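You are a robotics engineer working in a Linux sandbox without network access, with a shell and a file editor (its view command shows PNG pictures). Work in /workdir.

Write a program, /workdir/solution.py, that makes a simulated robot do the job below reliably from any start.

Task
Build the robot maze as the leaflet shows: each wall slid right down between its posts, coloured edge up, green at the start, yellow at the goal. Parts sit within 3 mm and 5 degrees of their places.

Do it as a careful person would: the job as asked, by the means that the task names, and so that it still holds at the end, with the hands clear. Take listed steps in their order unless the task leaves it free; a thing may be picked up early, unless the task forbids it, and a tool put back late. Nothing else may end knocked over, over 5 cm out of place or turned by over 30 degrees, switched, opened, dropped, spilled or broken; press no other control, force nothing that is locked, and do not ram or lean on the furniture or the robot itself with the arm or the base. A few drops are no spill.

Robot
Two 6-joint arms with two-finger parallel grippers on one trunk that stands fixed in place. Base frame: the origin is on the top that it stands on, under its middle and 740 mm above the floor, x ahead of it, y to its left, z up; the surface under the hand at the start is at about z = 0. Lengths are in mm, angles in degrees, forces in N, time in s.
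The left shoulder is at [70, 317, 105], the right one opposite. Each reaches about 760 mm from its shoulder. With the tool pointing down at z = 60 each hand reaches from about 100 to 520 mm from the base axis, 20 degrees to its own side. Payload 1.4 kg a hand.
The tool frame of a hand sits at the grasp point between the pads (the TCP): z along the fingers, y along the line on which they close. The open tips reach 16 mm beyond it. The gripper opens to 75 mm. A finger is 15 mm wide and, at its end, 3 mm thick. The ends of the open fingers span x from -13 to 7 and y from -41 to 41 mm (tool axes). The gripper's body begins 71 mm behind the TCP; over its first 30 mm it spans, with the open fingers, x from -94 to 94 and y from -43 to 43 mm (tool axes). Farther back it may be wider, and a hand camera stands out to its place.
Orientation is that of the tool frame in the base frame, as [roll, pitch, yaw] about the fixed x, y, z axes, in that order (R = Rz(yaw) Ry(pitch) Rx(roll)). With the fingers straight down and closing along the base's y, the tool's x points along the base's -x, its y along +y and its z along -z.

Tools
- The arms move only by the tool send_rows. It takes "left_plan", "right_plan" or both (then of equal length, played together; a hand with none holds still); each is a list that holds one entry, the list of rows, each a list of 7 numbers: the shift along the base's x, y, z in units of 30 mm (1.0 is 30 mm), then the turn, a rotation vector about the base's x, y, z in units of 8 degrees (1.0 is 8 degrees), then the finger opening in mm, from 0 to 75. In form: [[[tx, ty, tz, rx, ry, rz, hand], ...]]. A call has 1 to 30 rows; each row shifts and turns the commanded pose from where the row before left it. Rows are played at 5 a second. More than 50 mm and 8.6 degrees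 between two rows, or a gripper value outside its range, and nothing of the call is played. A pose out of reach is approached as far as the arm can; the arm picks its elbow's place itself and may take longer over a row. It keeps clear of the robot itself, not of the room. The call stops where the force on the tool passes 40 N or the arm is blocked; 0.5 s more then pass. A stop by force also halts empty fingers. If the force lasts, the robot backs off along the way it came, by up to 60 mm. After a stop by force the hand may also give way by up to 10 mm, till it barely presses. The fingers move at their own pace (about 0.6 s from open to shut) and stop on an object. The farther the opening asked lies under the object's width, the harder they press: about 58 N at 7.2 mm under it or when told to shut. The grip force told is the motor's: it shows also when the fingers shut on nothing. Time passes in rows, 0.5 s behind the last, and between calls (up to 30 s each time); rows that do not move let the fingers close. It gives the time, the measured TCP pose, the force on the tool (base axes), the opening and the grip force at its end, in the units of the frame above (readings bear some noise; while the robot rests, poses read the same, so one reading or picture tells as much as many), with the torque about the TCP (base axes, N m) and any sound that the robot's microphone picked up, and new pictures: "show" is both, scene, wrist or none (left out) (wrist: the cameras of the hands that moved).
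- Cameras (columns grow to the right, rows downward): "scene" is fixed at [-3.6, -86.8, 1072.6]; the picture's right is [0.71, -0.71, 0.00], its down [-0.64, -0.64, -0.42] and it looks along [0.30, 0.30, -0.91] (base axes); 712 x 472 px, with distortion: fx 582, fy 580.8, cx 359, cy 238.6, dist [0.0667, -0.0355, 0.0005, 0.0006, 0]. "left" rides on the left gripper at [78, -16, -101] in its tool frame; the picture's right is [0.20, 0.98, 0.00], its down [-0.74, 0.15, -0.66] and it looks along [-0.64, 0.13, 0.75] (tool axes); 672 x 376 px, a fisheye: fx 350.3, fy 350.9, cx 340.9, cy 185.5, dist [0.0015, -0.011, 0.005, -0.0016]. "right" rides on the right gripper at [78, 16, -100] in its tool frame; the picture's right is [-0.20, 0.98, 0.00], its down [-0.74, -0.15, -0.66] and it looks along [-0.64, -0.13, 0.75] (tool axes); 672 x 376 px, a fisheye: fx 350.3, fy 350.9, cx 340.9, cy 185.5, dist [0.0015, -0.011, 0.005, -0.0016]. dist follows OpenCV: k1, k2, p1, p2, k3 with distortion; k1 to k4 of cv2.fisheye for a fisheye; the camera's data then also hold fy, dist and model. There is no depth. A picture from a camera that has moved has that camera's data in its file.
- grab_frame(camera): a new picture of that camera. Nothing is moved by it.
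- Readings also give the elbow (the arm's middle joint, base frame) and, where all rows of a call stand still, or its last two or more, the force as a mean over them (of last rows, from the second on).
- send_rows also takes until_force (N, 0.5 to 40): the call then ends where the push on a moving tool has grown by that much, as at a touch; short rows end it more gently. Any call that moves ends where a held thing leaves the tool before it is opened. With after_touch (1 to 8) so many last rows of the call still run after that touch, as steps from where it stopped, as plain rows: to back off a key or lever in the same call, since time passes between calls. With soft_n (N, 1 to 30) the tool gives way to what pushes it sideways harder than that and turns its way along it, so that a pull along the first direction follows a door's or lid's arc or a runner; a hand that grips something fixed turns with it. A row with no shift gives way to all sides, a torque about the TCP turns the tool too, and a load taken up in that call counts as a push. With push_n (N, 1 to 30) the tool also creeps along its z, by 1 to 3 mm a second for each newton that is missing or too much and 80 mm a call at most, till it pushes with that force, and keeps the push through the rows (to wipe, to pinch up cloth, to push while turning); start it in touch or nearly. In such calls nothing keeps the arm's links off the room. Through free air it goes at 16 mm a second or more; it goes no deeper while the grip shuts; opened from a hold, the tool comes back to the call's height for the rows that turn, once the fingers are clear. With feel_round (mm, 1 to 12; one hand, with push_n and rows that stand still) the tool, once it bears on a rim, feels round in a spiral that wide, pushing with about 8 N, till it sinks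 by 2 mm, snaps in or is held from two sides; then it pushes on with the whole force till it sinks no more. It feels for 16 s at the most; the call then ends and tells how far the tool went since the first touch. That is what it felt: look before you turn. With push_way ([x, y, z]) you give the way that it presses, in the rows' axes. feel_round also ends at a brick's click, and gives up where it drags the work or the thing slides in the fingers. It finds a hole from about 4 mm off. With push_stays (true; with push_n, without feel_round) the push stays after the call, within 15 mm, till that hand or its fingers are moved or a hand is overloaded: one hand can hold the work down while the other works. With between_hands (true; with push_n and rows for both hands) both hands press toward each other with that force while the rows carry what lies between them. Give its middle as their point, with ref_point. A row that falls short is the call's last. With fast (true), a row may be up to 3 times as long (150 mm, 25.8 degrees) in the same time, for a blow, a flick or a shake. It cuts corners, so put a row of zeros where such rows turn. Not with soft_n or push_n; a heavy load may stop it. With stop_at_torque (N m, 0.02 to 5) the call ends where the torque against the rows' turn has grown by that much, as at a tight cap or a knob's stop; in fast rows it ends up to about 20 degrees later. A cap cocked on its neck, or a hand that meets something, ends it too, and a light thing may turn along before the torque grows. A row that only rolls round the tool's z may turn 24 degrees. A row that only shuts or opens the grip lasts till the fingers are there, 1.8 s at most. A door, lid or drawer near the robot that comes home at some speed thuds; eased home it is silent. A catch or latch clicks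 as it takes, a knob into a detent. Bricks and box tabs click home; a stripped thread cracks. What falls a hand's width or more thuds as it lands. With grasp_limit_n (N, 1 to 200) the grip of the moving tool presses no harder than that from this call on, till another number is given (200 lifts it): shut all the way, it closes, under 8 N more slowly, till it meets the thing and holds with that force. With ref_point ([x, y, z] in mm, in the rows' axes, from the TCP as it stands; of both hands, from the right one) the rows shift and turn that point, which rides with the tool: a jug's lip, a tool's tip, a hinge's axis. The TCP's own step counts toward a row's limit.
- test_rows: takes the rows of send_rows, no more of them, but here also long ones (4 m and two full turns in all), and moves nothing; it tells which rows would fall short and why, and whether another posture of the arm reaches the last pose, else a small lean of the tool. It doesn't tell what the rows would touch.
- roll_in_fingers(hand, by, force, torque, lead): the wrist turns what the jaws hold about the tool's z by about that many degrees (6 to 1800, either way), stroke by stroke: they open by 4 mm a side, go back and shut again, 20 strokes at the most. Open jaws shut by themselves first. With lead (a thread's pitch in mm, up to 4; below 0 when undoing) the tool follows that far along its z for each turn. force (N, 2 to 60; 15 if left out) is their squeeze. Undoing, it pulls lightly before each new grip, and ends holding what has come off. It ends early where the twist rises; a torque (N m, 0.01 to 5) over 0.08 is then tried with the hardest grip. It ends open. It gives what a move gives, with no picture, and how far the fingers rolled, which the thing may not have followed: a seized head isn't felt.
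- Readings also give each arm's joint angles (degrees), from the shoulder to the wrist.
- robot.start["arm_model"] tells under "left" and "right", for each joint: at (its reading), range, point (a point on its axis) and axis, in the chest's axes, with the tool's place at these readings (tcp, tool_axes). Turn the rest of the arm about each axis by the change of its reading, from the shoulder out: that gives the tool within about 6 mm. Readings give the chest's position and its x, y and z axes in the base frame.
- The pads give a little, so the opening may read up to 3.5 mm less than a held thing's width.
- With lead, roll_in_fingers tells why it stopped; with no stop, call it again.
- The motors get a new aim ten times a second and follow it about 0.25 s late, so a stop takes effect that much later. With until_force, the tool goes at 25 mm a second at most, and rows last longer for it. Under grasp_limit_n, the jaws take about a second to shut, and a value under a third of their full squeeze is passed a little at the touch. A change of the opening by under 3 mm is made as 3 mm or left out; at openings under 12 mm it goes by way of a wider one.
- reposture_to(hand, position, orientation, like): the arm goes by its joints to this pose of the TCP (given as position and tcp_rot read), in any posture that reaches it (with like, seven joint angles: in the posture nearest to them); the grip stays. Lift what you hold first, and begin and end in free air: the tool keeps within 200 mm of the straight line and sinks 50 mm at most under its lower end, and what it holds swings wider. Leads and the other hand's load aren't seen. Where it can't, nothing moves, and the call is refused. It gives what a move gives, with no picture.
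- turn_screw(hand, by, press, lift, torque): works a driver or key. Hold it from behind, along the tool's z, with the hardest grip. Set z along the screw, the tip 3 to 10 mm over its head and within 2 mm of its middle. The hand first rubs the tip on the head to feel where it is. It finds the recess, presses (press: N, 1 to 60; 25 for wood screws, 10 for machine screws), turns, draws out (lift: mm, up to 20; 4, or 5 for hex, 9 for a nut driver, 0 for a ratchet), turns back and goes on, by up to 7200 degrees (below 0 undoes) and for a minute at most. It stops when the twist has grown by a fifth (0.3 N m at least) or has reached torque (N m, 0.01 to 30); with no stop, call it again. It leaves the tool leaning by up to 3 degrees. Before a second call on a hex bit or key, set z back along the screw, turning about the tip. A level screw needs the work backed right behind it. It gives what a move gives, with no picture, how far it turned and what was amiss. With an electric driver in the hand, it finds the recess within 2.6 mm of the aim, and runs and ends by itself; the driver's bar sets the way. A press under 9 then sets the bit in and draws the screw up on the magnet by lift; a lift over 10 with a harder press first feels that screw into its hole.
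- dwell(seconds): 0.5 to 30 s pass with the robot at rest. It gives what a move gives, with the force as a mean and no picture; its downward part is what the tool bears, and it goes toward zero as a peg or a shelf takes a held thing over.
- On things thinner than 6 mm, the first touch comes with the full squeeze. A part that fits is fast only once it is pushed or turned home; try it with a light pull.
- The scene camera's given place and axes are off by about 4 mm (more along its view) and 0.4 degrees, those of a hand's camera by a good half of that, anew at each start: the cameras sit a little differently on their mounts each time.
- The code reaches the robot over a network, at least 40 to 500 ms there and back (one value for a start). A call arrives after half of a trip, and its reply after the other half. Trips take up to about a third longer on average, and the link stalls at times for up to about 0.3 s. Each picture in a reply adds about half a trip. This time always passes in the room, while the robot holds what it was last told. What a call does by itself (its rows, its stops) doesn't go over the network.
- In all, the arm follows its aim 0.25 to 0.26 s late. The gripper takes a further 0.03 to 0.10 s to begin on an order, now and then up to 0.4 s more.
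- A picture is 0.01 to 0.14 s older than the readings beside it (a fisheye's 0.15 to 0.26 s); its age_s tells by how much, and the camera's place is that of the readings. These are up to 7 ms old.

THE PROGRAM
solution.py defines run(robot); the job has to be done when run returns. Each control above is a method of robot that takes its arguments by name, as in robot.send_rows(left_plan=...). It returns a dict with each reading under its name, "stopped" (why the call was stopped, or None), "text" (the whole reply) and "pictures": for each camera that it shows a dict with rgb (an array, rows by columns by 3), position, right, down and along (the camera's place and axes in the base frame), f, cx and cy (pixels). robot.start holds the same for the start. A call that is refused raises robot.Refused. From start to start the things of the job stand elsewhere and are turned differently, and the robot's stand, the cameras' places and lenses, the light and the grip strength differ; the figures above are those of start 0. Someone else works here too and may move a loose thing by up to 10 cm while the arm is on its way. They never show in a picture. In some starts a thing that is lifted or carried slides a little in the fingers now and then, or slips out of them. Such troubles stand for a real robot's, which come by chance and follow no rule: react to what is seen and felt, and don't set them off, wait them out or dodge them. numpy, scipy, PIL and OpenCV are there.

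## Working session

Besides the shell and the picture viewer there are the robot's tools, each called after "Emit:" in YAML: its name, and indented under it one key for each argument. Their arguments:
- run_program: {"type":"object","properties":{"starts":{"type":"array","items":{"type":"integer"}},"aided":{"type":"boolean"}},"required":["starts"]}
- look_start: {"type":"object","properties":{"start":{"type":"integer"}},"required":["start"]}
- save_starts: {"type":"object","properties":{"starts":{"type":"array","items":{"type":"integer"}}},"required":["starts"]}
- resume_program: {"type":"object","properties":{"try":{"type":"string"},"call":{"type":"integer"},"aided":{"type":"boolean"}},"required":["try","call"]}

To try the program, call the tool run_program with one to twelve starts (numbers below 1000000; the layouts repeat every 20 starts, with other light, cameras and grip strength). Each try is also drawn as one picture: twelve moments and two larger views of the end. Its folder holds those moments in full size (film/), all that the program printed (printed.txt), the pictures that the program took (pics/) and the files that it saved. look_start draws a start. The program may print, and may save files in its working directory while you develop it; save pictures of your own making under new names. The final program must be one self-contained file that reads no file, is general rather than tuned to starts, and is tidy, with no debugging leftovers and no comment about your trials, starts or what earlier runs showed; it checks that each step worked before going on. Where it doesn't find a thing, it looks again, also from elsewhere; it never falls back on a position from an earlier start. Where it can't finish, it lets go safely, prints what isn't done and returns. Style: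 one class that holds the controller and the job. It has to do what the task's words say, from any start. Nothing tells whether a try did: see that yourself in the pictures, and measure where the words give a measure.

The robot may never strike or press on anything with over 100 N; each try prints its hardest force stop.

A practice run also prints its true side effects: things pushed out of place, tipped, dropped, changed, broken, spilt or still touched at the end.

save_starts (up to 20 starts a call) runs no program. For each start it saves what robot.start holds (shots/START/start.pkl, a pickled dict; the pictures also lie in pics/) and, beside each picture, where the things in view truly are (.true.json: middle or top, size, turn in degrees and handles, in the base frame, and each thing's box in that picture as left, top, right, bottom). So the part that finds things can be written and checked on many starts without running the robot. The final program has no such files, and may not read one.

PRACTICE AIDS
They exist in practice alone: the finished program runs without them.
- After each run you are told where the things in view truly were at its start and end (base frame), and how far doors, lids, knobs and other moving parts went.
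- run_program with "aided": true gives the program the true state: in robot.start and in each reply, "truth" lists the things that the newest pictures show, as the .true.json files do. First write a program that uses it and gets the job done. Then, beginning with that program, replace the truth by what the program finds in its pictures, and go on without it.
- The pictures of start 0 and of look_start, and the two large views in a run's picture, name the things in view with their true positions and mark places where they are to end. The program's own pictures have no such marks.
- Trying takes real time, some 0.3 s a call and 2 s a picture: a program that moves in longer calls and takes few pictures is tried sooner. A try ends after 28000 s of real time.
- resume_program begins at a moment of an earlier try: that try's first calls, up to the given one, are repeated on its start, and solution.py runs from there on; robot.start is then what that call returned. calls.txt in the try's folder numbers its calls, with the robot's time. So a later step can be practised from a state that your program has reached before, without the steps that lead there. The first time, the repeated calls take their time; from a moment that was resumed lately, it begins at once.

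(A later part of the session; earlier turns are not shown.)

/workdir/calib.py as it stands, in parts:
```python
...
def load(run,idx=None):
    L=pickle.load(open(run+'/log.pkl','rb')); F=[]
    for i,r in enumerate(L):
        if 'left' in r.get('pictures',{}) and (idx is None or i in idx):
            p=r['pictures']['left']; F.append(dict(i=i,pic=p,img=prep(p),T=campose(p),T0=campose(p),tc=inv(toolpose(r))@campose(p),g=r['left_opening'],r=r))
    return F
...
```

```bash
cd /workdir && sed -n 420,1100p main.py
```

```text
        low, high = sides.min(1), sides.max(1)
        keep = (((left == solid[edge]) ^ (right == solid[edge])) & (np.minimum(near, far) > norm(points, axis=1) - 4)
                & (low != high) & ((high < OTHER) | (high == OTHER) & (low >= RED)))
        points, pixels, normals, sides = points[keep], pixels[keep], normals[keep], sides[keep]
        keep = np.ones(len(points), bool)
        for side, s in enumerate((-2.2, 2.2)):
            keep &= colours[cast(scene.corners, rays(picture, pixels + s * normals))[0]] == sides[:, side]
        step = np.diff(hue_and_light(TINT)[sides[keep]], axis=1)[:, 0]
        mix = step * np.where(sides[keep].max(1, keepdims=True) >= TEAL, [1, 1, 1, 0], [0, 0, 0, 1])
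        return SimpleNamespace(points=points[keep], pixels=pixels[keep], normals=normals[keep], sides=sides[keep],
                               mix=(mix / (mix * step).sum(1, keepdims=True)).astype(np.float32))

    @staticmethod
    def sample(view, line, pixels):
        """How far the picture has gone over from an edge's first colour to its second, at pixels (edge, n, 2)."""
        pixels = pixels.astype(np.float32)
        colour = cv2.remap(view.layers, pixels[..., 0], pixels[..., 1], cv2.INTER_LINEAR, borderMode=cv2.BORDER_REPLICATE)
        return np.einsum("enc,ec->en", colour, line.mix)

    def best_shift(self, view, line, reach):
        """The shift in the picture at which most of an outline's edges show."""
        steps = np.arange(-reach, reach + .1, 2.0)
        shifts = np.stack(np.meshgrid(steps, steps), -1).reshape(-1, 2)
        rise = sum(s * self.sample(view, line, (line.pixels + 2 * s * line.normals)[:, None] + shifts) for s in (-1, 1))
        score = np.clip(rise, -.2, .5).mean(0) - .03 * (norm(shifts, axis=1) / reach)**2
        return shifts[score.argmax()]

    def find_edges(self, view, line, pixels, reach):
        """Where each edge shows along its normal within reach of these pixels, and how clearly (0 to 1)."""
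        steps = np.arange(-reach - 2, reach + 2.1, .5)
        across = pixels[:, None] + steps[:, None] * line.normals[:, None]
        along = (line.normals[:, ::-1] * [1, -1])[:, None]
        profile = sum(self.sample(view, line, across + s * along) for s in (-1.2, 0, 1.2)) / 3
        rise = (profile[:, 4:] + profile[:, 3:-1] - profile[:, 1:-3] - profile[:, :-4]) / 2
        before, here, after, steps = rise[:, :-2], rise[:, 1:-1], rise[:, 2:], steps[3:-3]
        score = np.where((here >= before) & (here > after) & (here > .09),
                         np.minimum(here, .35) * np.exp(-.5 * (steps / (reach + 1))**2), 0)
        best = np.arange(len(score)), score.argmax(1)
        bend = np.minimum(before[best] - 2 * here[best] + after[best], -1e-6)
        found = score[best] > 0
        at = np.where(found, steps[best[1]] + .25 * (before[best] - after[best]) / bend, 0)
        ends = (pixels[:, None] + (at[:, None] + [-1.5, 1.5])[..., None] * line.normals[:, None]).astype(np.float32)
        first, second = cv2.remap(view.layers, ends[..., 0], ends[..., 1], cv2.INTER_LINEAR)[..., 3].T + .03
        at = at + 1.2 * (line.mix[:, 3] == 0) * (second - first) / (second + first)
        return pixels + at[:, None] * line.normals, found * np.minimum(here[best] / .3, 1)

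    def align(self, view, thing, prior, spread, others, reaches=(6, 3, 2), search=0, start=None, spacing=4.0):
        """Fits a body's outline to the picture. Poses are in the camera's frame; `spread` tells how far the body
        may be off `prior` along and about its own axes."""
        pose = prior if start is None else start
        stiffness, bleed = np.diag(1 / np.r_[spread, .6]**2), 0.0
        fit = SimpleNamespace(pose=pose, share=0.0, count=0, seen=np.zeros((0, 3)), doubt=np.array(spread, float))
        for stage, reach in enumerate(reaches):
            line = self.outline(view, placed(pose, thing), others, spacing)
            if len(line.points) < 8:
                return fit
            shift = self.best_shift(view, line, search) if search and not stage else 0
            target, clear = self.find_edges(view, line, line.pixels + shift, reach)
            own = carry(inv(pose), line.points)
            outward = (line.sides >= RED) * (line.sides <= YELLOW) @ [1.0, -1.0]
            for turn in range(5):
                points = carry(pose, own)
                pixels = project(view.picture, points)
                miss = ((target - pixels) * line.normals).sum(1) - bleed * outward
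                slope = np.stack([((project(view.picture, points + .01 * axis) - pixels) * line.normals).sum(1) * 100
                                  for axis in pose[:3, :3].T], 1)
                jacobian = np.c_[slope, np.radians(np.cross(own, slope)), outward]
                rest = miss if turn else miss - line.normals @ (shift * np.ones(2))
                weight = clear / (1 + (rest / (reach / 3 if turn else reach))**2)
                normal = jacobian.T @ (jacobian * weight[:, None]) + stiffness
                drift = np.r_[offset(inv(prior) @ pose, np.eye(4)), bleed]
                step = np.linalg.solve(normal, jacobian.T @ (weight * miss) - stiffness @ drift)
                pose, bleed = pose @ frame(*step[:6]), bleed + step[6]
        good = (clear > 0) & (np.abs(miss) < 1.2)
        return SimpleNamespace(pose=pose, share=good.mean(), count=int(good.sum()), seen=own[good],
                               doubt=np.sqrt(np.diag(inv(normal)))[:6])

    @staticmethod
    def mask(view, colour):
        """Where a view shows one of the kit's colours."""
        r, g, b = np.moveaxis(cv2.GaussianBlur(view.image, (0, 0), .6), -1, 0)
        if colour == RED:
            mask = (r > 1.7 * g) & (r > 1.6 * b) & (r - g > .12)
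        elif colour == GREEN:
            mask = (g > 1.35 * r) & (g > 1.3 * b) & (g - b > .08)
        else:
            mask = (g > 2 * b) & (r > .95 * g) & (r < 1.5 * g) & (g - b > .2)
        return mask.astype(np.uint8)

    def patches(self, view, colour):
        """The pixels of each patch of one of the kit's colours."""
        count, labels, stats, _ = cv2.connectedComponentsWithStats(self.mask(view, colour), connectivity=4)
        found = []
        for i in range(1, count):
            x, y, w, h, area = stats[i]
            if area >= 25:
                found.append(np.argwhere(labels[y:y + h, x:x + w] == i)[:, ::-1] + [float(x), float(y)])
        return found

    @staticmethod
    def footprint(view, pixels, height):
        """Middle, heading, length and width of a patch, taken to lie level at this height."""
        way = rays(view.picture, pixels) @ view.pose[:3, :3].T
        points = (view.pose[:3, 3] + way * ((height - view.pose[2, 3]) / np.minimum(way[:, 2], -.05))[:, None])[:, :2]
        (x, y), (length, width), angle = cv2.minAreaRect(points.astype(np.float32))
        if width > length:
            length, width, angle = width, length, angle + 90
        return SimpleNamespace(middle=np.array([x, y, height]), heading=angle, length=length, width=width, pixels=pixels)

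    def tile_pairs(self, view):
        """Green and yellow squares that lie as far apart as the board's start and goal."""
        squares = [[f for f in (self.footprint(view, p, BOARD_TOP) for p in self.patches(view, colour))
                    if 35 < f.width and f.length < 90] for colour in (GREEN, YELLOW)]
        return [(s, g) for s in squares[0] for g in squares[1]
                if abs(norm(s.middle - g.middle) - norm(START_TILE - GOAL_TILE)) < 35]

    def board_between(self, start, goal):
        turn = heading(goal.middle - start.middle) - heading(GOAL_TILE - START_TILE)
        return frame(*((start.middle + goal.middle) / 2), rz=turn)

    def find_board(self, view):
        """The board's pose from a view whose camera pose is taken as true, or None."""
        guesses = [self.board_between(*pair) for pair in self.tile_pairs(view)]
        if self.board is not None:
            guesses.append(self.board)
        best = None
        for guess in guesses:
            walls = joined(placed(inv(view.pose) @ guess @ inv(self.board) @ w.pose, wall_body(w.colour))
                           for w in self.built.values())
            fit = self.align(view, self.board_shape, inv(view.pose) @ guess, (20, 20, .01, .01, .01, 10), walls, (6, 4, 2))
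            if fit.share > .5 and (best is None or fit.count > best.count):
                best = fit
        return best and view.pose @ best.pose

    def walls_in(self, view, but=None):
        """All walls that are known of, in the camera's frame."""
        walls = [*self.loose, *self.built.values()]
        things = [placed(inv(view.pose) @ w.pose, wall_body(w.colour)) for w in walls if w is not but]
        if self.held and self.held is not but and view.camera == "left":
            things.append(placed(inv(self.mount) @ self.held.pose, wall_body(self.held.colour)))
        return joined(things)

    def backdrop(self, view, but=None):
        return joined([placed(inv(view.pose) @ self.board, self.board_shape), self.walls_in(view, but)])

    def locate(self, view):
        """Corrects a hand view's pose by the board and learns from it; tells whether that worked."""
        prior = inv(view.pose) @ self.board
        spread = (4, 4, 4, 2, 2, 2) if self.sightings else (30, 30, 15, 6, 6, 6)
        starts = [prior]
        if not self.sightings:
            starts += [inv(view.pose) @ self.board_between(*pair) for pair in self.tile_pairs(view)]
        best = None
        for start in starts[::-1]:
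            for search, reaches in ((10, (6, 3, 2)), (24, (14, 10, 6, 3, 2))):
                fit = self.align(view, self.board_shape, prior, spread, self.walls_in(view), reaches, search, start)
                best = fit if best is None or fit.share > best.share else best
                if best.share > .8:
                    break
        if best.share < .7 or best.count < 60:
            return False
        view.pose = self.board @ inv(best.pose)
        self.learn(view.read, view.pose @ inv(self.mount))
        return True

    def spot_walls(self, view):
        """The walls that stand in full sight off their places."""
        found = []
        board = placed(inv(view.pose) @ self.board, self.board_shape)
        for colour in NAME:
            for pixels in self.patches(view, colour):
                cap = self.footprint(view, pixels, RACK_TOP + WALL_HEIGHT - 2)
                if not (55 < cap.length < 100 and cap.width < 24 and norm(cap.middle - self.board[:3, 3]) < 450):
                    continue
                if any(norm(cap.middle[:2] - w.pose[:2, 3]) < 15 for w in self.built.values()):
                    continue
                pose = frame(*cap.middle[:2], RACK_TOP + WALL_HEIGHT / 2, rz=cap.heading)
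                depth, reaches = (3, (6, 3, 2)) if norm(view.pose[:3, 3] - cap.middle) < 400 else (.1, (3, 2, 2))
                fit = self.align(view, wall_body(colour), inv(view.pose) @ pose, (10, 10, depth, .3, .3, 10), board,
                                 reaches, spacing=3.0)
                if fit.share > .6:
                    found.append(wall_at(colour, view.pose @ fit.pose))
        return found

    def update_loose(self, view):
        """Notes the walls that a view shows and returns them. One off the mat may be a drawing on the leaflet,
        so it is not sure until it shows at the same place from two sides."""
        seen = self.spot_walls(view)
        for wall in seen:
            wall.eye = view.pose[:3, 3]
            on_mat = (np.abs((inv(self.board) @ wall.pose)[:2, 3]) < MAT_REACH).all()
            wall.sure = on_mat or any(w.sure or norm(w.eye - wall.eye) > 80 for w in self.loose if apart(w, wall) < 14)
        self.loose = seen + [w for w in self.loose if all(apart(w, s) > 14 for s in seen)]
        return seen

    def refit(self, view, wall):
        """Measures a standing wall anew in a hand view; tells whether it is still there."""
        fit = self.align(view, wall_body(wall.colour), inv(view.pose) @ wall.pose, (4, 4, 3, .4, .4, 3),
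                         self.backdrop(view, wall), (6, 3, 2), 10, spacing=3.0)
        if fit.share > .6:
            wall.pose = view.pose @ fit.pose
        return fit.share > .6

    def between_posts(self, view, place):
        """The wall that a hand view shows between the posts of a place, however high it sits there, or None."""
        backdrop, wall, share = self.backdrop(view, place), None, .65
        for height in range(0, 36, 5):
            fit = self.align(view, wall_body(place.colour), inv(view.pose) @ lifted(place.pose, height),
                             (1, 2, 5, 1, 3, 2), backdrop, (5, 3, 2), spacing=3.0)
            if fit.count >= 50 and fit.share > share:
                wall, share = wall_at(place.colour, view.pose @ fit.pose), fit.share
            if share > .92:
                break
        return wall

    def top_shows(self, view, wall):
        """Whether a view has a wall's colour all along its top."""
        top = np.array([(x, 0, WALL_HEIGHT / 2 - 1) for x in range(-30, 31, 6)])
        pixels = project(view.picture, carry(inv(view.pose) @ wall.pose, top)).astype(np.float32)
        return cv2.remap(self.mask(view, wall.colour), pixels[None], None, cv2.INTER_NEAREST).mean() > .7

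    def check_held(self, view):
        """Measures by its two ends how the wall sits in the fingers; gives that pose, or None."""
        wall, backdrop = self.held, self.backdrop(view, self.held)
        prior = inv(self.mount) @ wall.pose
        sleeve = body([(block((inv(wall.pose)[0, 3] - 13, 33), (-9, 9), (-17, 17)), HAND)])

        def fitted(start, spread, reaches, search=0):
            bare = SimpleNamespace(**{**vars(view), "gripper": placed(start, sleeve)})
            fit = self.align(bare, wall_body(wall.colour), prior, spread, backdrop, reaches, search, start, 2.0)
            fit.whole = np.sum(fit.seen[:, 0] > 38) >= 2
            return fit

        best = fitted(prior, (2, 1, 3, .4, 1.5, .5), (5, 3, 2))
        shift = project(view.picture, carry(best.pose, best.seen)) - project(view.picture, carry(prior, best.seen))
        wall.sure = wall.sure and norm(shift, axis=1).max(initial=0) < 1.5
        if best.share < .8 or not (best.whole or wall.sure):
            slid = (10, 1, 10, .4, 10, .5)
            fits = [fitted(prior @ frame(ry=tilt), slid, (8, 5, 3), 30) for tilt in (0, -10, 10)]
            rough = max(fits, key=lambda f: f.share).pose
            sight = inv(prior)[:3, :3] @ carry(rough, np.array([-38.3, 0, 16])) * [1, 0, 1]
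            fits = [fitted(rough @ frame(*(depth * sight / norm(sight))), slid, (5, 3, 2)) for depth in range(-6, 13, 3)]
            best = max([best, *fits], key=lambda f: f.share + .25 * f.whole - .003 * norm(offset(f.pose, prior)))
        if best.share < .6:
            return None
        if best.doubt[2] < 1 or norm(best.pose[:3, 3] - prior[:3, 3]) > 2.5:
            wall.pose = self.mount @ best.pose
            self.pad_side = wall.pose[1, 3]
        wall.sure = wall.sure or best.whole
        return self.mount @ best.pose

    # ------------------------------------------------------------------ finding things

    def hover(self, x, y, z, turn):
        """Brings the hand to a place over the board, for a look."""
        self.settle(self.as_read(self.board @ frame(x, y, z, rz=turn) @ DOWN), None if self.held else 34)

    def park(self):
        """Takes the arm out of the scene camera's way."""
        self.hover(-140, 260, 115, 30)

    def seek_board(self):
        """Finds the board from above, or else with the hand's camera from one place after another."""
        for x, y in ((130, 540), (240, 420), (260, 280), (260, 120), (330, 280)):
            self.board = self.find_board(self.view("scene"))
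            if self.board is not None:
                return
            self.settle(frame(x, y, 150) @ DOWN)
            view = self.view("left")
            for pair in self.tile_pairs(view):
                self.board = self.board_between(*pair)
                if self.locate(view):
                    return
            self.board = None
        raise RuntimeError("the board was not found")

    def calibrate(self):
        """Measures the hand against the board from three places."""
        self.sightings = []
        for place in ((-50, 0, 130, 0), (-20, 60, 100, 0), (-20, -60, 100, -45)):
            self.hover(*place)
            self.locate(self.view("left"))
        if not self.sightings:
            raise RuntimeError("the hand's camera did not make out the board")

    def take_stock(self):
        """Looks from above for the board and the loose walls, in case they have moved; returns that view."""
        self.park()
        view = self.view("scene")
        board = self.find_board(view)
        if board is not None and norm(offset(board, self.board)) > 5:
            for wall in self.built.values():
                wall.pose = board @ inv(self.board) @ wall.pose
            self.board, self.loose = board, []
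            self.calibrate()
        self.update_loose(view)
        return view

    def room_beside(self, wall):
        """How far from a wall's middle plane the nearest thing stands, where the fingers go down."""
        points = [carry(self.board, post_places() + [x, y, 0]) for x in (-6, 6) for y in (-6, 6)]
        rim = np.array([(x, y, 0) for x in np.linspace(-42, 42, 15) for y in (-4, 4)])
        points += [carry(w.pose, rim) for w in [*self.loose, *self.built.values()] if w is not wall]
        points = carry(inv(wall.pose), np.concatenate(points))
        return np.abs(points[np.abs(points[:, 0]) < 24, 1]).min(initial=100)

    def choose(self, place):
        """A loose wall for a place: near it, with room for the fingers and seldom tried before.
        None if a look round shows none."""
        def tries(wall):
            return sum(apart(wall, w) < 20 for w in self.tried)

        lookouts = [(-40, 220, 45), (-40, -220, -45), (-50, 0, 0), (70, 220, 30), (70, -220, -30)]
        while not (options := [w for w in self.loose if w.colour == place.colour and w.sure and tries(w) < 5]):
            if not lookouts:
                return None
            x, y, turn = lookouts.pop(0)
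            self.hover(x, y, 125, turn)
            for camera in ("left", "scene"):
                self.update_loose(self.view(camera))
        self.tried.append(min(options, key=lambda w: apart(w, place) + 50 * max(0, 22 - self.room_beside(w))
                              + 500 * tries(w)))
        return self.tried[-1]

    def on_wall(self):
        """The hand's pose in the frame of a wall that it is to take."""
        return frame(z=self.GRIP_RISE) @ DOWN @ frame(y=-self.pad_side)

    def facing(self, pose, hand_on_wall):
        """The wall's pose or its half turn, whichever lets the wrist stay nearer the middle of its range."""
        def strain(option):
            hand = option @ hand_on_wall
            joints = self.inverse(hand)
            return abs(joints[5]) + 10 * norm(offset(self.forward(joints)[0], hand))
        return min((pose, pose @ frame(rz=180)), key=strain)

    def look_at(self, wall, height):
        """The view from over a wall, with the open fingers in line with it."""
        self.settle(self.as_read(self.facing(wall.pose, self.on_wall()) @ frame(x=-10, z=height) @ self.on_wall()), 34)
        return self.view("left")

    def approach(self, wall):
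        """Goes over a loose wall and returns it as it is seen from there."""
        view = self.look_at(wall, 55)
        self.loose = [w for w in self.loose if w is not wall]
        for seen in self.update_loose(view):
            if seen.colour == wall.colour and apart(seen, wall) < 20:
                return seen
        raise RuntimeError("the wall is no longer where it was")

    def inspect(self, place, view):
        """The wall that a hand view shows at a place, or None."""
        self.loose = [w for w in self.loose if apart(w, place) > 15]
        if not self.locate(view):
            raise RuntimeError("the board could not be made out")
        return self.between_posts(view, place)

    # ------------------------------------------------------------------ the job

    def holding(self):
        return self.grip == 0 and 5.5 < self.reply["left_opening"] < 9

    def pick(self, wall):
        """Takes the wall under the hand by the middle of its faces and lifts it."""
        on_wall = self.on_wall()
        wall.pose = self.facing(wall.pose, on_wall)
        opening = np.clip(2 * (self.room_beside(wall) - 11), 16, 26)
        error = offset(wall.pose @ frame(z=26) @ on_wall, self.hand())
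        for _ in range(5):
            self.settle(nudged(self.aim, error), opening)
            if not self.refit(self.view("left"), wall):
                raise RuntimeError("the wall is no longer where it was")
            error = offset(wall.pose @ frame(z=26) @ on_wall, self.hand())
            along, across, _ = np.abs(error[:3] @ wall.pose[:3, :3])
            if along < 2.5 and across < (opening - 8) / 9 and norm(error[3:]) < 1.5:
                break
        down = self.as_read(wall.pose @ on_wall)
        self.play(self.line(self.aim, lifted(down, 6), 6))
        for _ in range(3):
            short = self.read_tool()[2, 3] - down[2, 3]
            if not 2 < short < 13:
                break
            self.rise(-short)
        if self.read_tool()[2, 3] - down[2, 3] > 5:
            raise RuntimeError("the fingers did not get down beside the wall")
        self.play([self.aim] * 4, 0)
        if not self.holding():
            raise RuntimeError("the fingers did not close on the wall")
        self.loose = [w for w in self.loose if w is not wall]
        x, _, z = (inv(self.hand()) @ wall.pose)[:3, 3]
        self.held = wall_at(wall.colour, frame(x, self.pad_side, z) @ DOWN)
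        self.taken_from = self.read_tool() @ self.held.pose
        self.rise(45, show="wrist")
        if not self.holding():
            raise RuntimeError("the wall has left the fingers")
        self.check_held(self.view("left"))

    def gauge(self, slot):
        """The hand's true pose, the held wall's lean, and how far its lower corners are off those of its slot."""
        view = self.view("left")
        if not self.holding():
            raise RuntimeError("the wall has left the fingers")
        held = self.check_held(view) if self.locate(view) else None
        if held is None:
            raise RuntimeError("the board or the held wall could not be made out")
        hand = view.pose @ inv(self.mount)
        pose = inv(slot) @ hand @ held
        corners = np.array([(-42, 0, -16), (42, 0, -16)])
        return hand, norm(offset(pose, np.eye(4))[3:]), carry(pose, corners) - corners

    def line_up(self, slot):
        """Brings the held wall squarely over its grooves, just clear of the posts; returns the hand's true pose."""
        target = self.as_read(lifted(slot, POST_HEIGHT + 18) @ inv(self.held.pose))
        for attempt in range(10):
            self.settle(target)
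            hand, lean, miss = self.gauge(slot)
            if attempt and np.abs(miss[:, :2]).max() < min(.6 + .15 * attempt, 1.5) and lean < 1.2:
                return hand
            target = nudged(self.aim, offset(lifted(slot, POST_HEIGHT + 5) @ inv(self.held.pose), hand))
        raise RuntimeError("the wall could not be lined up")

    def insert(self, place):
        """Slides the held wall down between its posts, and lets go once it is seen to stand on the board."""
        slot = self.facing(place.pose, inv(self.held.pose))
        hand = self.line_up(slot)
        down = nudged(self.aim, offset(self.as_read(slot @ inv(self.held.pose)), self.as_read(hand)))
        way = self.line(self.aim, down, 3.5)
        self.play(way[:-6] + [way[-7]], show="wrist")
        _, lean, miss = self.gauge(slot)
        if miss[:, 2].mean() > POST_HEIGHT - 6 or np.abs(miss[:, :2]).max() > 2 or lean > 3:
            raise RuntimeError("the wall did not enter its grooves")
        self.play(way[-6:])
        for _ in range(3):
            self.play([lifted(self.aim, -6)] * 2, show="wrist")
            hand, lean, miss = self.gauge(slot)
            height = miss[:, 2].mean()
            if height < 1.8:
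                return self.release(down)
            if lean > 2.5:
                square = offset(lifted(slot, height) @ inv(self.held.pose), hand)
                down = nudged(down, square)
                self.play(self.line(self.aim, nudged(self.aim, square)) * 2)
        raise RuntimeError("the wall did not go right down")

    def release(self, eased):
        """Eases the push to this pose, opens the fingers and lifts them clear."""
        self.play(self.line(self.aim, eased) + [eased])
        self.play([eased] * 2, 22)
        self.held = None
        self.rise(45, show="wrist")

    def put_back(self):
        """Stands the held wall where it was taken from."""
        down = self.taken_from @ inv(self.held.pose)
        target = lifted(down, 18)
        for _ in range(2):
            self.settle(target)
            target = nudged(self.aim, offset(lifted(down, 14), self.aim))
        self.play(self.line(self.aim, lifted(down, -4), 4))
        self.release(down)

    def withdraw(self):
        """Lifts the hand clear after a mishap; it keeps a wall that it still holds."""
        if self.held and self.holding():
            self.held.sure = False
        else:
            self.held = None
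            self.play([self.aim] * 2, np.clip(self.reply["left_opening"] + 6, 20, 75))
        self.rise(np.clip(self.TRAVEL - self.aim[2, 3], 0, 70))

    def planned(self, index):
        _, colour, x, y, turn = LEAFLET[index]
        return wall_at(colour, self.board @ frame(x, y, WALL_HEIGHT / 2, rz=turn))

    def fill(self, index, look_first):
        """One go at a place of the leaflet; it counts as built once its wall is seen to sit there."""
        place = self.planned(index)
        wall = self.inspect(place, self.look_at(place, 75)) if look_first and not self.held else None
        if not sits_at(place, wall):
            if not (self.held or wall):
                wall = self.choose(place)
                if wall is None:
                    print(f"Wall {index + 1}: no standing {NAME[place.colour]} wall was found.")
                    return
                wall = self.approach(wall)
            if not self.held:
                self.pick(wall)
            self.insert(place)
            if not sits_at(place, self.inspect(place, self.view("left"))):
                raise RuntimeError("the wall does not show right down in its place")
        self.built[index] = place

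    def build(self, index, look_first=False):
        """Fills a place of the leaflet, with a fresh look at things after each mishap."""
        for attempt in range(6):
            try:
                if attempt:
                    self.withdraw()
                    if attempt > 2 or not self.held:
                        self.take_stock()
                return self.fill(index, look_first or attempt > 0)
            except self.mishaps as mishap:
                print(f"Wall {index + 1}: {mishap}.")
        self.withdraw()
        if self.held:
            self.put_back()

    def stand_clear(self):
        """Ends with the hand empty and away from the maze."""
        for _ in range(3):
            try:
                self.withdraw()
                if self.held:
                    self.put_back()
                if self.board is not None:
                    self.park()
                return
            except self.mishaps as mishap:
                print(f"Standing clear: {mishap}.")

    def run(self):
        try:
            self.seek_board()
            self.update_loose(self.view("scene"))
            self.calibrate()
            for index in range(len(LEAFLET)):
                self.build(index)
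            view = self.take_stock()
            for index in range(len(LEAFLET)):
                if index not in self.built or not self.top_shows(view, self.built[index]):
                    self.built.pop(index, None)
                    self.build(index, look_first=True)
        except self.mishaps as mishap:
            print(f"Stopped: {mishap}.")
        self.stand_clear()
        missing = [f"the {NAME[colour]} wall at ({x}, {y}) of step {step}"
                   for index, (step, colour, x, y, _) in enumerate(LEAFLET) if index not in self.built]
        print("Not done: " + "; ".join(missing) + "." if missing else "The maze is built.")


def run(robot):
    MazeBuilder(robot).run()
```

```bash
cd /workdir && ls; ls runs; cat env.sh; cat devtail.py; cat faults1.py; cat mk.sh; cat summ.py
```

```text
calib.py
cases.py
devtail.py
devtail_v1.py
env.sh
faults1.py
fr.pkl
geo.py
kin.py
main.py
main_v1.py
main_v2.py
main_v3.py
mk.sh
mont.py
par.pkl
pics
replay.py
rl.py
runs
shots
solution.py
st.py
start0
summ.py
t_fin.py
t_held.py
t_lag.py
t_reach.py
t_res.py
t_scene.py
t_shift.py
tmp
trk.py
v.py
002_start16
003_start1
004_start1
005_start1
006_start0
006_start2
006_start3
006_start4
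007_start10
007_start11
007_start12
007_start5
007_start6
007_start7
007_start8
007_start9
008_start13
008_start14
008_start15
008_start16
008_start17
008_start18
008_start19
008_start20
008_start21
008_start23
008_start25
008_start30
009_start22
009_start24
009_start26
009_start27
009_start28
009_start29
009_start31
009_start32
009_start33
009_start34
009_start35
009_start36
010_start1
010_start13
010_start4
011_start1
011_start13
011_start4
011_start7
export MALLOC_TRIM_THRESHOLD_=1000000000 MALLOC_MMAP_THRESHOLD_=1000000000 OMP_NUM_THREADS=1 OPENBLAS_NUM_THREADS=1


# ---- development wrapper
import pickle as _pk, time as _tm
np.set_printoptions(suppress=True, linewidth=200)
_big = np.ones(30_000_000, np.uint8); del _big
class _Proxy:
    def __init__(self, robot):
        self._r = robot; self.start = robot.start; self.Refused = robot.Refused
        self._f = open('log.pkl', 'wb'); self._n = 0
        self._save('start', {}, robot.start)
    def _save(self, name, kw, r):
        r = dict(r)
        r['pictures'] = {c: {**p, 'rgb': cv2.imencode('.png', p['rgb'])[1].tobytes()} for c, p in (r.get('pictures') or {}).items()}
        _pk.dump((name, kw, r), self._f); self._f.flush()
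    def __getattr__(self, name):
        def call(**kw):
            r = getattr(self._r, name)(**kw)
            if name != 'test_rows':
                self._n += 1
            self._save(name, kw, r)
            if r.get('pictures') or r.get('stopped'):
                print(f'   [call {self._n} {name} t={r.get("time")}]')
            return r
        return call

_last = []
def _wrap(name, after):
    fn = getattr(MazeBuilder, name)
    def g(self, *a, **k):
        if name != 'align': n = len(_last)
        out = fn(self, *a, **k)
        after(self, out, *a, **k)
        return out
    setattr(MazeBuilder, name, g)
_I = np.eye(4)
def _o(p, q=_I, n=2): return np.round(offset(p, q), n)
def _al(s, fit, *a, **k): _last.append(fit); del _last[:-30]
def _fit(pose): return min(_last, key=lambda f: np.abs(f.pose - pose).sum())
_wrap('align', _al)
def _held(s, out, view):
    if out is None: return print('  held None', [round(f.share, 2) for f in _last[-11:]])
    f = _fit(inv(s.mount) @ out); print('  held', _o(out, DOWN), round(f.share, 2), f.count, getattr(f, 'whole', None))
_wrap('check_held', _held)
def _gauge(s, out, slot):
    m = out[2]; print('  gauge', np.round(np.r_[m.mean(0), out[1], np.degrees((m[0, 2] - m[1, 2]) / 84), np.degrees((m[1, 1] - m[0, 1]) / 84)], 2), s.reply['left_force'])
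_wrap('gauge', _gauge)
_wrap('refit', lambda s, out, view, wall: print('  refit', _o(wall.pose, n=1), round(_last[-1].share, 2), _last[-1].count))
_wrap('locate', lambda s, out, view: None if out and len(s.sightings) > 3 else print('  located', out, round(_last[-1].share, 2), _last[-1].count, _o(view.pose @ inv(s.mount), view.read)))
def _bp(s, out, view, place):
    print('  in place', view.camera, 'None ' + str(round(_last[-1].share, 2)) if out is None else f'{_o(out.pose, place.pose)} {_fit(inv(view.pose) @ out.pose).share:.2f}')
_wrap('between_posts', _bp)
_wrap('find_board', lambda s, out, view: print('  board', None if out is None else _o(out, n=1), [round(f.share, 2) for f in _last[-2:]]))
def _ul(s, out, view):
    if view.camera == 'scene': print('  walls', [(NAME[w.colour][0], *[round(float(v)) for v in _o(w.pose)[[0, 1, 5]]]) for w in out])
_wrap('update_loose', _ul)
_wrap('approach', lambda s, out, wall: print('  pick', NAME[out.colour], _o(out.pose, n=1), 'moved', round(apart(out, wall), 1), 'room', round(s.room_beside(out))))
_wrap('pick', lambda s, out, wall: print('  grip', s.reply['left_opening'], s.reply['left_gripper_force']))
_build = MazeBuilder.build
def _b(s, index, **k):
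    print('wall', index, 't', s.reply.get('time'), k); return _build(s, index, **k)
MazeBuilder.build = _b
_run = run
def run(robot):
    t = _tm.time(); c = _tm.process_time()
    _run(_Proxy(robot))
    print(' '*2600)
    print('real', round(_tm.time() - t), 'cpu', round(_tm.process_time() - c))

# ---- faults put in on purpose, to exercise the recovery code
_S = dict(index=-1, done=set(), boards=0, fails=0)
def _once(key):
    if key in _S['done']: return False
    _S['done'].add(key); print('FAULT', key); return True
_fb = MazeBuilder.find_board
def _find_board(s, view):
    _S['boards'] += 1
    return _fb(s, view)
MazeBuilder.find_board = _find_board
def _shift(s, colour_index, pose):
    old = list(s.loose)
    s.pick(s.approach(s.choose(s.planned(colour_index))))
    pose = s.facing(pose, inv(s.held.pose))
    s.taken_from = s.as_read(pose @ inv(s.held.pose)) @ s.held.pose
    s.put_back(); s.withdraw(); s.loose = old
_b2 = MazeBuilder.build
def _build2(s, index, **k):
    _S['index'] = index
    rng = np.random.default_rng(int(abs(s.robot.start['left_position'][0]) * 10))
    if index == 1 and _once('wall moved to the table'):
        _shift(s, 1, s.board @ frame(rng.uniform(-90, 80), -335, 4, rz=rng.uniform(-90, 90)))
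    if index == 4 and _once('green moved to the mat or board'):
        _shift(s, 4, s.board @ frame(-45, -90, 16, rz=rng.choice([45, -45])))
    if index == 2 and _once('wall moved toward the robot'):
        _shift(s, 2, s.board @ frame(-175, rng.choice([-225, 225]), 4, rz=rng.uniform(-90, 90)))
    if index == 7 and _once('board belief shifted'):
        move = s.board @ frame(25, -30, rz=8) @ inv(s.board)
        s.board = move @ s.board
        for w in s.built.values(): w.pose = move @ w.pose
    return _b2(s, index, **k)
MazeBuilder.build = _build2
def _drop(s):
    s.play([s.aim] * 2, 14); s.play([s.aim] * 4, 0, 'wrist')
_rise = MazeBuilder.rise
def _rise2(s, by, **o):
    if _S['index'] == 6 and s.held and by == 45 and _once('drop at lift'):
        _rise(s, 28); _drop(s); return _rise(s, 17, **o)
    return _rise(s, by, **o)
MazeBuilder.rise = _rise2
_lu = MazeBuilder.line_up
def _line_up(s, slot):
    if _S['index'] == 5 and _S['fails'] < 0:
        _S['fails'] += 1; print('FAULT line up'); s.settle(s.as_read(lifted(slot, 60) @ inv(s.held.pose))); raise RuntimeError('made-up')
    hand = _lu(s, slot)
    if _S['index'] == 3 and _once('drop over slot'): _drop(s)
    if False:
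        s.settle(nudged(s.aim, np.r_[slot[:3, 0] * 3, 0, 0, 0])); _drop(s)
    return hand
MazeBuilder.line_up = _line_up
cat /workdir/main.py /workdir/devtail.py > /workdir/solution.py
import sys,re,glob,numpy as np
for d in sorted(glob.glob(f'runs/{int(sys.argv[1]):03d}_*'),key=lambda d:int(d.split('start')[1])):
    T=open(d+'/printed.txt').read().split('\n'); prev=None; ev=[]; call=0; wall=-1; g=0
    for l in T:
        m=re.match(r'\s*\[call (\d+)',l)
        if m: call=int(m[1])
        if l.startswith('wall '): wall=l.split()[1]
        if l.startswith('  pick'): prev=None
        if l.startswith('  gauge'): g+=1
        if l.startswith('  held') and 'None' not in l:
            v=np.array(re.search(r'\[(.*?)\]',l)[1].split(),float)
            if prev is not None and (abs(v-prev)[[0,2,4]]>[2,2.2,2]).any(): ev.append(f'w{wall} c{call} slide {np.round((v-prev)[[0,2,4]],1)}')
            if 'False' in l: ev.append(f'w{wall} c{call} nofar')
            prev=v
        if l.startswith(('Wall ','Stopped','Standing')) or 'look_first' in l or 'held None' in l or 'located False' in l or 'TROUBLE' in l or 'Not done' in l or 'Traceback' in l: ev.append(f'w{wall} c{call} '+l[:140])
    print(d,'gauges',g,[l for l in T if l.startswith(('built','The maze'))]); 
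    for e in ev[:int(sys.argv[2]) if len(sys.argv)>2 else 12]: print('    ',e)
```

```bash
cd /workdir && source env.sh && cat rl.py && cat > tmp/cmd.py <<'EOF'
import sys,pickle,numpy as np
from scipy.spatial.transform import Rotation as R
np.set_printoptions(suppress=True,linewidth=200,precision=1)
f=open(sys.argv[1]+'/log.pkl','rb'); L=[]
while True:
    try: L.append(pickle.load(f))
    except EOFError: break
a,b=int(sys.argv[2]),int(sys.argv[3])
if a<0: a+=len(L); b+=len(L)
for i in range(a,min(b,len(L))):
    n,kw,r=L[i]
    s=np.array(kw['left_plan'][0])[:,:6].sum(0)*[30,30,30,8,8,8] if 'left_plan' in kw else None
    print(i,n,len(kw.get('left_plan',[[]])[0]),s,r.get('left_position'),r.get('left_tcp_rot'),r.get('left_joint angles'),r.get('left_force'),r.get('left_opening'))
    if len(sys.argv)>4: print('    ',r['text'][:600].replace('\n',' | '))
EOF
python3 tmp/cmd.py runs/011_start4 -16 0 t
```

```text
import pickle, cv2, numpy as np, glob
def readlog(run):
    if not run.startswith('runs'): run=glob.glob(f'runs/{int(run):03d}_*')[0]
    out=[]
    with open(run+'/log.pkl','rb') as f:
        while True:
            try: n,kw,r=pickle.load(f)
            except EOFError: break
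            out.append((n,kw,r))
    return out
def decode(r):
    r=dict(r); r['pictures']={c:{**p,'rgb':cv2.imdecode(np.frombuffer(p['rgb'],np.uint8),1)} for c,p in r['pictures'].items()}
    return r
def bgr(r,c='left'): return decode(r)['pictures'][c]['rgb'][...,::-1].copy()
36 send_rows 2 [0. 0. 0. 0. 0. 0.] [397.9, -52.9, 38.7] [178.7, 6.6, 117.3] [47.4, 64.7, 0.0, 24.2, 84.3, 89.5, -15.2] [-3.8, 5.6, -1.9] 40.5
     time: 80.8 | left_position: [397.9, -52.9, 38.7] | left_tcp_rot: [178.7, 6.6, 117.3] | left_force: [-3.8, 5.6, -1.9] | left_mean force: [-4.25, 5.17, -2.31] | left_torque: [-0.36, -0.35, -0.01] | left_opening: 40.5 | left_gripper_force: 0.0 | left_joint angles: [47.4, 64.7, 0.0, 24.2, 84.3, 89.5, -15.2] | left_elbow: [234.9, 109.1, 218.1] | right_position: [397.9, -295.3, 124.5] | right_tcp_rot: [179.6, -0.7, 179.9] | right_force: [0.1, 0.4, 0.3] | right_mean force: [0.37, -0.03, 0.1] | right_torque: [-0.01, -0.04, 0.01] | right_opening: 75.0 | right_gripper_force: 0.0 | right_joint angles: [0.5, 25.5, 0.0, 73.5, 81.7, 89.6, 0
37 send_rows 1 [0. 0. 0. 0. 0. 0.] [397.9, -52.9, 38.7] [178.7, 6.7, 117.3] [47.4, 64.7, 0.0, 24.2, 84.3, 89.5, -15.2] [-3.9, 4.2, -2.5] 40.5
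     time: 81.6 | left_position: [397.9, -52.9, 38.7] | left_tcp_rot: [178.7, 6.7, 117.3] | left_force: [-3.9, 4.2, -2.5] | left_mean force: [-4.2, 4.7, -2.38] | left_torque: [-0.39, -0.37, -0.01] | left_opening: 40.5 | left_gripper_force: 0.0 | left_joint angles: [47.4, 64.7, 0.0, 24.2, 84.3, 89.5, -15.2] | left_elbow: [234.9, 109.1, 218.1] | right_position: [397.9, -295.3, 124.5] | right_tcp_rot: [179.6, -0.7, 179.9] | right_force: [-0.1, -0.1, 0.1] | right_mean force: [-0.04, -0.07, 0.25] | right_torque: [-0.05, -0.02, 0.02] | right_opening: 75.0 | right_gripper_force: 0.1 | right_joint angles: [0.5, 25.5, 0.0, 73.5, 81.7, 89.6,
38 send_rows 2 [0. 0. 0. 0. 0. 0.] [396.3, -51.5, 35.9] [178.9, 6.0, 117.3] [47.4, 65.0, 0.0, 24.3, 84.6, 89.5, -15.2] [2.1, -3.0, -0.2] 46.5
     time: 83.0 | left_position: [396.3, -51.5, 35.9] | left_tcp_rot: [178.9, 6.0, 117.3] | left_force: [2.1, -3.0, -0.2] | left_mean force: [1.87, -1.43, -1.06] | left_torque: [-0.29, -0.28, -0.03] | left_opening: 46.5 | left_gripper_force: 0.1 | left_joint angles: [47.4, 65.0, 0.0, 24.3, 84.6, 89.5, -15.2] | left_elbow: [234.9, 109.1, 217.1] | right_position: [397.9, -295.3, 124.5] | right_tcp_rot: [179.6, -0.7, 179.9] | right_force: [-0.7, 0.0, -0.1] | right_mean force: [0.15, 0.2, -0.07] | right_torque: [0.02, -0.05, -0.01] | right_opening: 75.0 | right_gripper_force: 0.0 | right_joint angles: [0.5, 25.5, 0.0, 73.5, 81.7, 89.6,
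39 send_rows 1 [0. 0. 0. 0. 0. 0.] [396.3, -51.5, 35.9] [178.9, 5.9, 117.3] [47.4, 65.0, 0.0, 24.3, 84.6, 89.5, -15.2] [2.4, -2.3, -0.2] 46.5
     time: 83.8 | left_position: [396.3, -51.5, 35.9] | left_tcp_rot: [178.9, 5.9, 117.3] | left_force: [2.4, -2.3, -0.2] | left_mean force: [2.06, -2.13, -0.24] | left_torque: [-0.32, -0.27, 0.01] | left_opening: 46.5 | left_gripper_force: 0.1 | left_joint angles: [47.4, 65.0, 0.0, 24.3, 84.6, 89.5, -15.2] | left_elbow: [234.9, 109.1, 217.1] | right_position: [397.9, -295.3, 124.5] | right_tcp_rot: [179.6, -0.7, 179.9] | right_force: [0.6, 0.1, -0.1] | right_mean force: [0.04, 0.15, -0.24] | right_torque: [0.01, -0.01, 0.0] | right_opening: 75.0 | right_gripper_force: 0.1 | right_joint angles: [0.5, 25.5, 0.0, 73.5, 81.7, 89.6, 0.
40 send_rows 2 [0. 0. 0. 0. 0. 0.] [392.2, -46.9, 30.1] [179.4, 4.1, 117.3] [47.4, 65.0, 0.0, 25.9, 85.0, 89.5, -15.2] [4.9, -4.0, -1.2] 52.5
     time: 85.1 | left_position: [392.2, -46.9, 30.1] | left_tcp_rot: [179.4, 4.1, 117.3] | left_force: [4.9, -4.0, -1.2] | left_mean force: [4.84, -4.56, -0.45] | left_torque: [-0.17, -0.21, -0.02] | left_opening: 52.5 | left_gripper_force: 0.0 | left_joint angles: [47.4, 65.0, 0.0, 25.9, 85.0, 89.5, -15.2] | left_elbow: [234.9, 109.1, 217.1] | right_position: [397.9, -295.3, 124.5] | right_tcp_rot: [179.6, -0.7, 179.9] | right_force: [0.3, 0.9, 0.1] | right_mean force: [0.23, 0.06, 0.13] | right_torque: [0.0, -0.01, 0.0] | right_opening: 75.0 | right_gripper_force: 0.0 | right_joint angles: [0.5, 25.5, 0.0, 73.5, 81.7, 89.6, 0.6]
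41 send_rows 1 [0. 0. 0. 0. 0. 0.] [392.1, -46.9, 30.1] [179.4, 4.1, 117.3] [47.4, 65.0, 0.0, 25.9, 85.0, 89.5, -15.2] [4.8, -4.8, -0.4] 52.5
     time: 85.9 | left_position: [392.1, -46.9, 30.1] | left_tcp_rot: [179.4, 4.1, 117.3] | left_force: [4.8, -4.8, -0.4] | left_mean force: [4.28, -4.29, -0.57] | left_torque: [-0.23, -0.17, -0.01] | left_opening: 52.5 | left_gripper_force: 0.0 | left_joint angles: [47.4, 65.0, 0.0, 25.9, 85.0, 89.5, -15.2] | left_elbow: [234.9, 109.1, 217.1] | right_position: [397.9, -295.3, 124.5] | right_tcp_rot: [179.6, -0.7, 179.9] | right_force: [-0.3, -0.4, -0.3] | right_mean force: [-0.22, -0.27, -0.14] | right_torque: [0.02, 0.0, -0.02] | right_opening: 75.0 | right_gripper_force: 0.1 | right_joint angles: [0.5, 25.5, 0.0, 73.5, 81.7, 89.
42 send_rows 2 [0. 0. 0. 0. 0. 0.] [389.2, -43.6, 31.4] [179.6, 3.4, 117.4] [47.4, 64.2, 0.0, 27.3, 85.2, 89.5, -15.2] [4.1, -3.7, -0.1] 58.5
     time: 87.3 | left_position: [389.2, -43.6, 31.4] | left_tcp_rot: [179.6, 3.4, 117.4] | left_force: [4.1, -3.7, -0.1] | left_mean force: [5.36, -5.38, -0.22] | left_torque: [-0.08, -0.12, -0.01] | left_opening: 58.5 | left_gripper_force: 0.0 | left_joint angles: [47.4, 64.2, 0.0, 27.3, 85.2, 89.5, -15.2] | left_elbow: [234.1, 110.1, 220.1] | right_position: [397.9, -295.3, 124.5] | right_tcp_rot: [179.6, -0.7, 179.9] | right_force: [0.8, 0.7, 0.0] | right_mean force: [-0.1, -0.01, -0.01] | right_torque: [0.05, -0.03, -0.01] | right_opening: 75.0 | right_gripper_force: 0.0 | right_joint angles: [0.5, 25.5, 0.0, 73.5, 81.7, 89.6,
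43 send_rows 1 [0. 0. 0. 0. 0. 0.] [389.2, -43.6, 31.4] [179.6, 3.4, 117.4] [47.4, 64.2, 0.0, 27.3, 85.2, 89.5, -15.2] [4.3, -3.8, 0.4] 58.5
     time: 88.1 | left_position: [389.2, -43.6, 31.4] | left_tcp_rot: [179.6, 3.4, 117.4] | left_force: [4.3, -3.8, 0.4] | left_mean force: [4.18, -3.91, -0.24] | left_torque: [-0.13, -0.13, 0.01] | left_opening: 58.5 | left_gripper_force: 0.0 | left_joint angles: [47.4, 64.2, 0.0, 27.3, 85.2, 89.5, -15.2] | left_elbow: [234.1, 110.1, 220.1] | right_position: [397.9, -295.3, 124.5] | right_tcp_rot: [179.6, -0.7, 179.9] | right_force: [0.0, 0.8, 0.2] | right_mean force: [0.14, 0.24, -0.18] | right_torque: [0.02, 0.01, -0.02] | right_opening: 75.0 | right_gripper_force: 0.0 | right_joint angles: [0.5, 25.5, 0.0, 73.5, 81.7, 89.6, 0.6
44 send_rows 2 [0. 0. 0. 0. 0. 0.] [392.2, -47.4, 37.5] [179.2, 4.9, 117.3] [47.4, 63.8, 0.0, 26.4, 84.9, 89.5, -15.2] [-4.2, 4.0, -2.5] 64.5
     time: 89.3 | left_position: [392.2, -47.4, 37.5] | left_tcp_rot: [179.2, 4.9, 117.3] | left_force: [-4.2, 4.0, -2.5] | left_mean force: [-3.47, 4.15, -2.06] | left_torque: [-0.21, -0.23, 0.02] | left_opening: 64.5 | left_gripper_force: 0.1 | left_joint angles: [47.4, 63.8, 0.0, 26.4, 84.9, 89.5, -15.2] | left_elbow: [234.1, 111.0, 221.9] | right_position: [397.9, -295.3, 124.5] | right_tcp_rot: [179.6, -0.7, 179.9] | right_force: [-0.7, -0.8, -0.6] | right_mean force: [0.03, 0.22, 0.16] | right_torque: [-0.03, -0.03, 0.0] | right_opening: 75.0 | right_gripper_force: 0.0 | right_joint angles: [0.5, 25.5, 0.0, 73.5, 81.7, 89.6, 
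45 send_rows 1 [0. 0. 0. 0. 0. 0.] [392.3, -47.4, 37.5] [179.2, 4.9, 117.3] [47.4, 63.8, 0.0, 26.4, 84.9, 89.5, -15.2] [-3.1, 4.0, -2.5] 64.5
     time: 90.1 | left_position: [392.3, -47.4, 37.5] | left_tcp_rot: [179.2, 4.9, 117.3] | left_force: [-3.1, 4.0, -2.5] | left_mean force: [-3.42, 4.25, -1.84] | left_torque: [-0.27, -0.24, 0.02] | left_opening: 64.5 | left_gripper_force: 0.1 | left_joint angles: [47.4, 63.8, 0.0, 26.4, 84.9, 89.5, -15.2] | left_elbow: [234.1, 111.0, 221.9] | right_position: [397.9, -295.3, 124.5] | right_tcp_rot: [179.6, -0.7, 179.9] | right_force: [-0.8, -0.4, 0.2] | right_mean force: [0.17, -0.1, 0.14] | right_torque: [0.03, 0.0, -0.01] | right_opening: 75.0 | right_gripper_force: 0.0 | right_joint angles: [0.5, 25.5, 0.0, 73.5, 81.7, 89.6, 0.
46 send_rows 2 [0. 0. 0. 0. 0. 0.] [392.4, -47.5, 37.7] [179.2, 5.0, 117.3] [47.4, 63.8, 0.0, 26.4, 84.8, 89.5, -15.2] [-5.0, 4.3, -3.2] 70.5
     time: 91.5 | left_position: [392.4, -47.5, 37.7] | left_tcp_rot: [179.2, 5.0, 117.3] | left_force: [-5.0, 4.3, -3.2] | left_mean force: [-3.49, 4.15, -1.98] | left_torque: [-0.26, -0.22, 0.02] | left_opening: 70.5 | left_gripper_force: 0.1 | left_joint angles: [47.4, 63.8, 0.0, 26.4, 84.8, 89.5, -15.2] | left_elbow: [234.1, 111.0, 221.9] | right_position: [397.9, -295.3, 124.5] | right_tcp_rot: [179.6, -0.7, 179.9] | right_force: [0.8, 0.2, 0.0] | right_mean force: [-0.01, -0.27, 0.0] | right_torque: [0.02, 0.03, 0.0] | right_opening: 75.0 | right_gripper_force: 0.1 | right_joint angles: [0.5, 25.5, 0.0, 73.5, 81.7, 89.6, 0.6]
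47 send_rows 1 [0. 0. 0. 0. 0. 0.] [392.5, -47.5, 37.7] [179.2, 5.0, 117.3] [47.4, 63.8, 0.0, 26.3, 84.8, 89.5, -15.2] [-4.7, 5.0, -3.4] 70.5
     time: 92.3 | left_position: [392.5, -47.5, 37.7] | left_tcp_rot: [179.2, 5.0, 117.3] | left_force: [-4.7, 5.0, -3.4] | left_mean force: [-4.14, 4.87, -2.49] | left_torque: [-0.26, -0.22, 0.01] | left_opening: 70.5 | left_gripper_force: 0.0 | left_joint angles: [47.4, 63.8, 0.0, 26.3, 84.8, 89.5, -15.2] | left_elbow: [234.1, 111.0, 221.9] | right_position: [397.9, -295.3, 124.5] | right_tcp_rot: [179.6, -0.7, 179.9] | right_force: [0.1, 0.2, 0.0] | right_mean force: [-0.01, 0.37, 0.04] | right_torque: [-0.03, -0.01, 0.02] | right_opening: 75.0 | right_gripper_force: 0.0 | right_joint angles: [0.5, 25.5, 0.0, 73.5, 81.7, 89.6, 0
48 send_rows 2 [0. 0. 0. 0. 0. 0.] [392.4, -47.7, 37.8] [179.2, 5.0, 117.3] [47.5, 63.8, 0.0, 26.3, 84.9, 89.5, -15.2] [-2.4, 2.0, -2.1] 75.0
     time: 93.7 | left_position: [392.4, -47.7, 37.8] | left_tcp_rot: [179.2, 5.0, 117.3] | left_force: [-2.4, 2.0, -2.1] | left_mean force: [-2.41, 2.77, -1.85] | left_torque: [-0.19, -0.23, 0.0] | left_opening: 75.0 | left_gripper_force: 0.0 | left_joint angles: [47.5, 63.8, 0.0, 26.3, 84.9, 89.5, -15.2] | left_elbow: [233.9, 110.9, 221.1] | right_position: [397.9, -295.3, 124.5] | right_tcp_rot: [179.6, -0.7, 179.9] | right_force: [-0.2, -1.0, -0.7] | right_mean force: [-0.03, 0.03, -0.32] | right_torque: [-0.02, -0.01, -0.02] | right_opening: 75.0 | right_gripper_force: 0.1 | right_joint angles: [0.5, 25.5, 0.0, 73.5, 81.7, 89.
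49 send_rows 1 [0. 0. 0. 0. 0. 0.] [392.4, -47.7, 37.8] [179.2, 5.0, 117.3] [47.5, 63.8, 0.0, 26.3, 84.9, 89.5, -15.2] [-3.2, 3.6, -1.8] 75.0
     time: 94.5 | left_position: [392.4, -47.7, 37.8] | left_tcp_rot: [179.2, 5.0, 117.3] | left_force: [-3.2, 3.6, -1.8] | left_mean force: [-3.01, 3.29, -1.81] | left_torque: [-0.22, -0.21, -0.02] | left_opening: 75.0 | left_gripper_force: 0.0 | left_joint angles: [47.5, 63.8, 0.0, 26.3, 84.9, 89.5, -15.2] | left_elbow: [233.9, 110.9, 221.1] | right_position: [397.9, -295.3, 124.5] | right_tcp_rot: [179.6, -0.7, 179.9] | right_force: [0.5, 0.1, 0.8] | right_mean force: [0.01, 0.26, 0.04] | right_torque: [-0.01, -0.02, 0.02] | right_opening: 75.0 | right_gripper_force: 0.0 | right_joint angles: [0.5, 25.5, 0.0, 73.5, 81.7, 89.6, 0
50 send_rows 2 [0. 0. 0. 0. 0. 0.] [392.4, -47.8, 37.8] [179.2, 5.0, 117.3] [47.5, 63.8, 0.0, 26.2, 84.9, 89.5, -15.2] [-2.0, 2.6, -2.3] 75.0
     time: 95.7 | left_position: [392.4, -47.8, 37.8] | left_tcp_rot: [179.2, 5.0, 117.3] | left_force: [-2.0, 2.6, -2.3] | left_mean force: [-2.62, 3.36, -1.71] | left_torque: [-0.23, -0.24, -0.05] | left_opening: 75.0 | left_gripper_force: 0.1 | left_joint angles: [47.5, 63.8, 0.0, 26.2, 84.9, 89.5, -15.2] | left_elbow: [233.9, 110.9, 221.1] | right_position: [397.9, -295.3, 124.5] | right_tcp_rot: [179.6, -0.7, 179.9] | right_force: [-0.1, -0.2, -0.2] | right_mean force: [0.01, 0.2, -0.05] | right_torque: [-0.02, -0.02, 0.01] | right_opening: 75.0 | right_gripper_force: 0.1 | right_joint angles: [0.5, 25.5, 0.0, 73.5, 81.7, 89.6
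51 send_rows 1 [0. 0. 0. 0. 0. 0.] [392.4, -47.8, 37.9] [179.2, 5.0, 117.3] [47.5, 63.8, 0.0, 26.2, 84.9, 89.5, -15.2] [-3.3, 3.2, -0.8] 75.0
     time: 96.4 | left_position: [392.4, -47.8, 37.9] | left_tcp_rot: [179.2, 5.0, 117.3] | left_force: [-3.3, 3.2, -0.8] | left_mean force: [-2.61, 3.28, -1.97] | left_torque: [-0.23, -0.2, -0.01] | left_opening: 75.0 | left_gripper_force: 0.1 | left_joint angles: [47.5, 63.8, 0.0, 26.2, 84.9, 89.5, -15.2] | left_elbow: [233.9, 110.9, 221.1] | right_position: [397.9, -295.3, 124.5] | right_tcp_rot: [179.6, -0.7, 179.9] | right_force: [-0.8, -0.4, -0.5] | right_mean force: [0.12, -0.14, -0.39] | right_torque: [0.01, 0.0, 0.0] | right_opening: 75.0 | right_gripper_force: 0.0 | right_joint angles: [0.5, 25.5, 0.0, 73.5, 81.7, 89.6, 0
```

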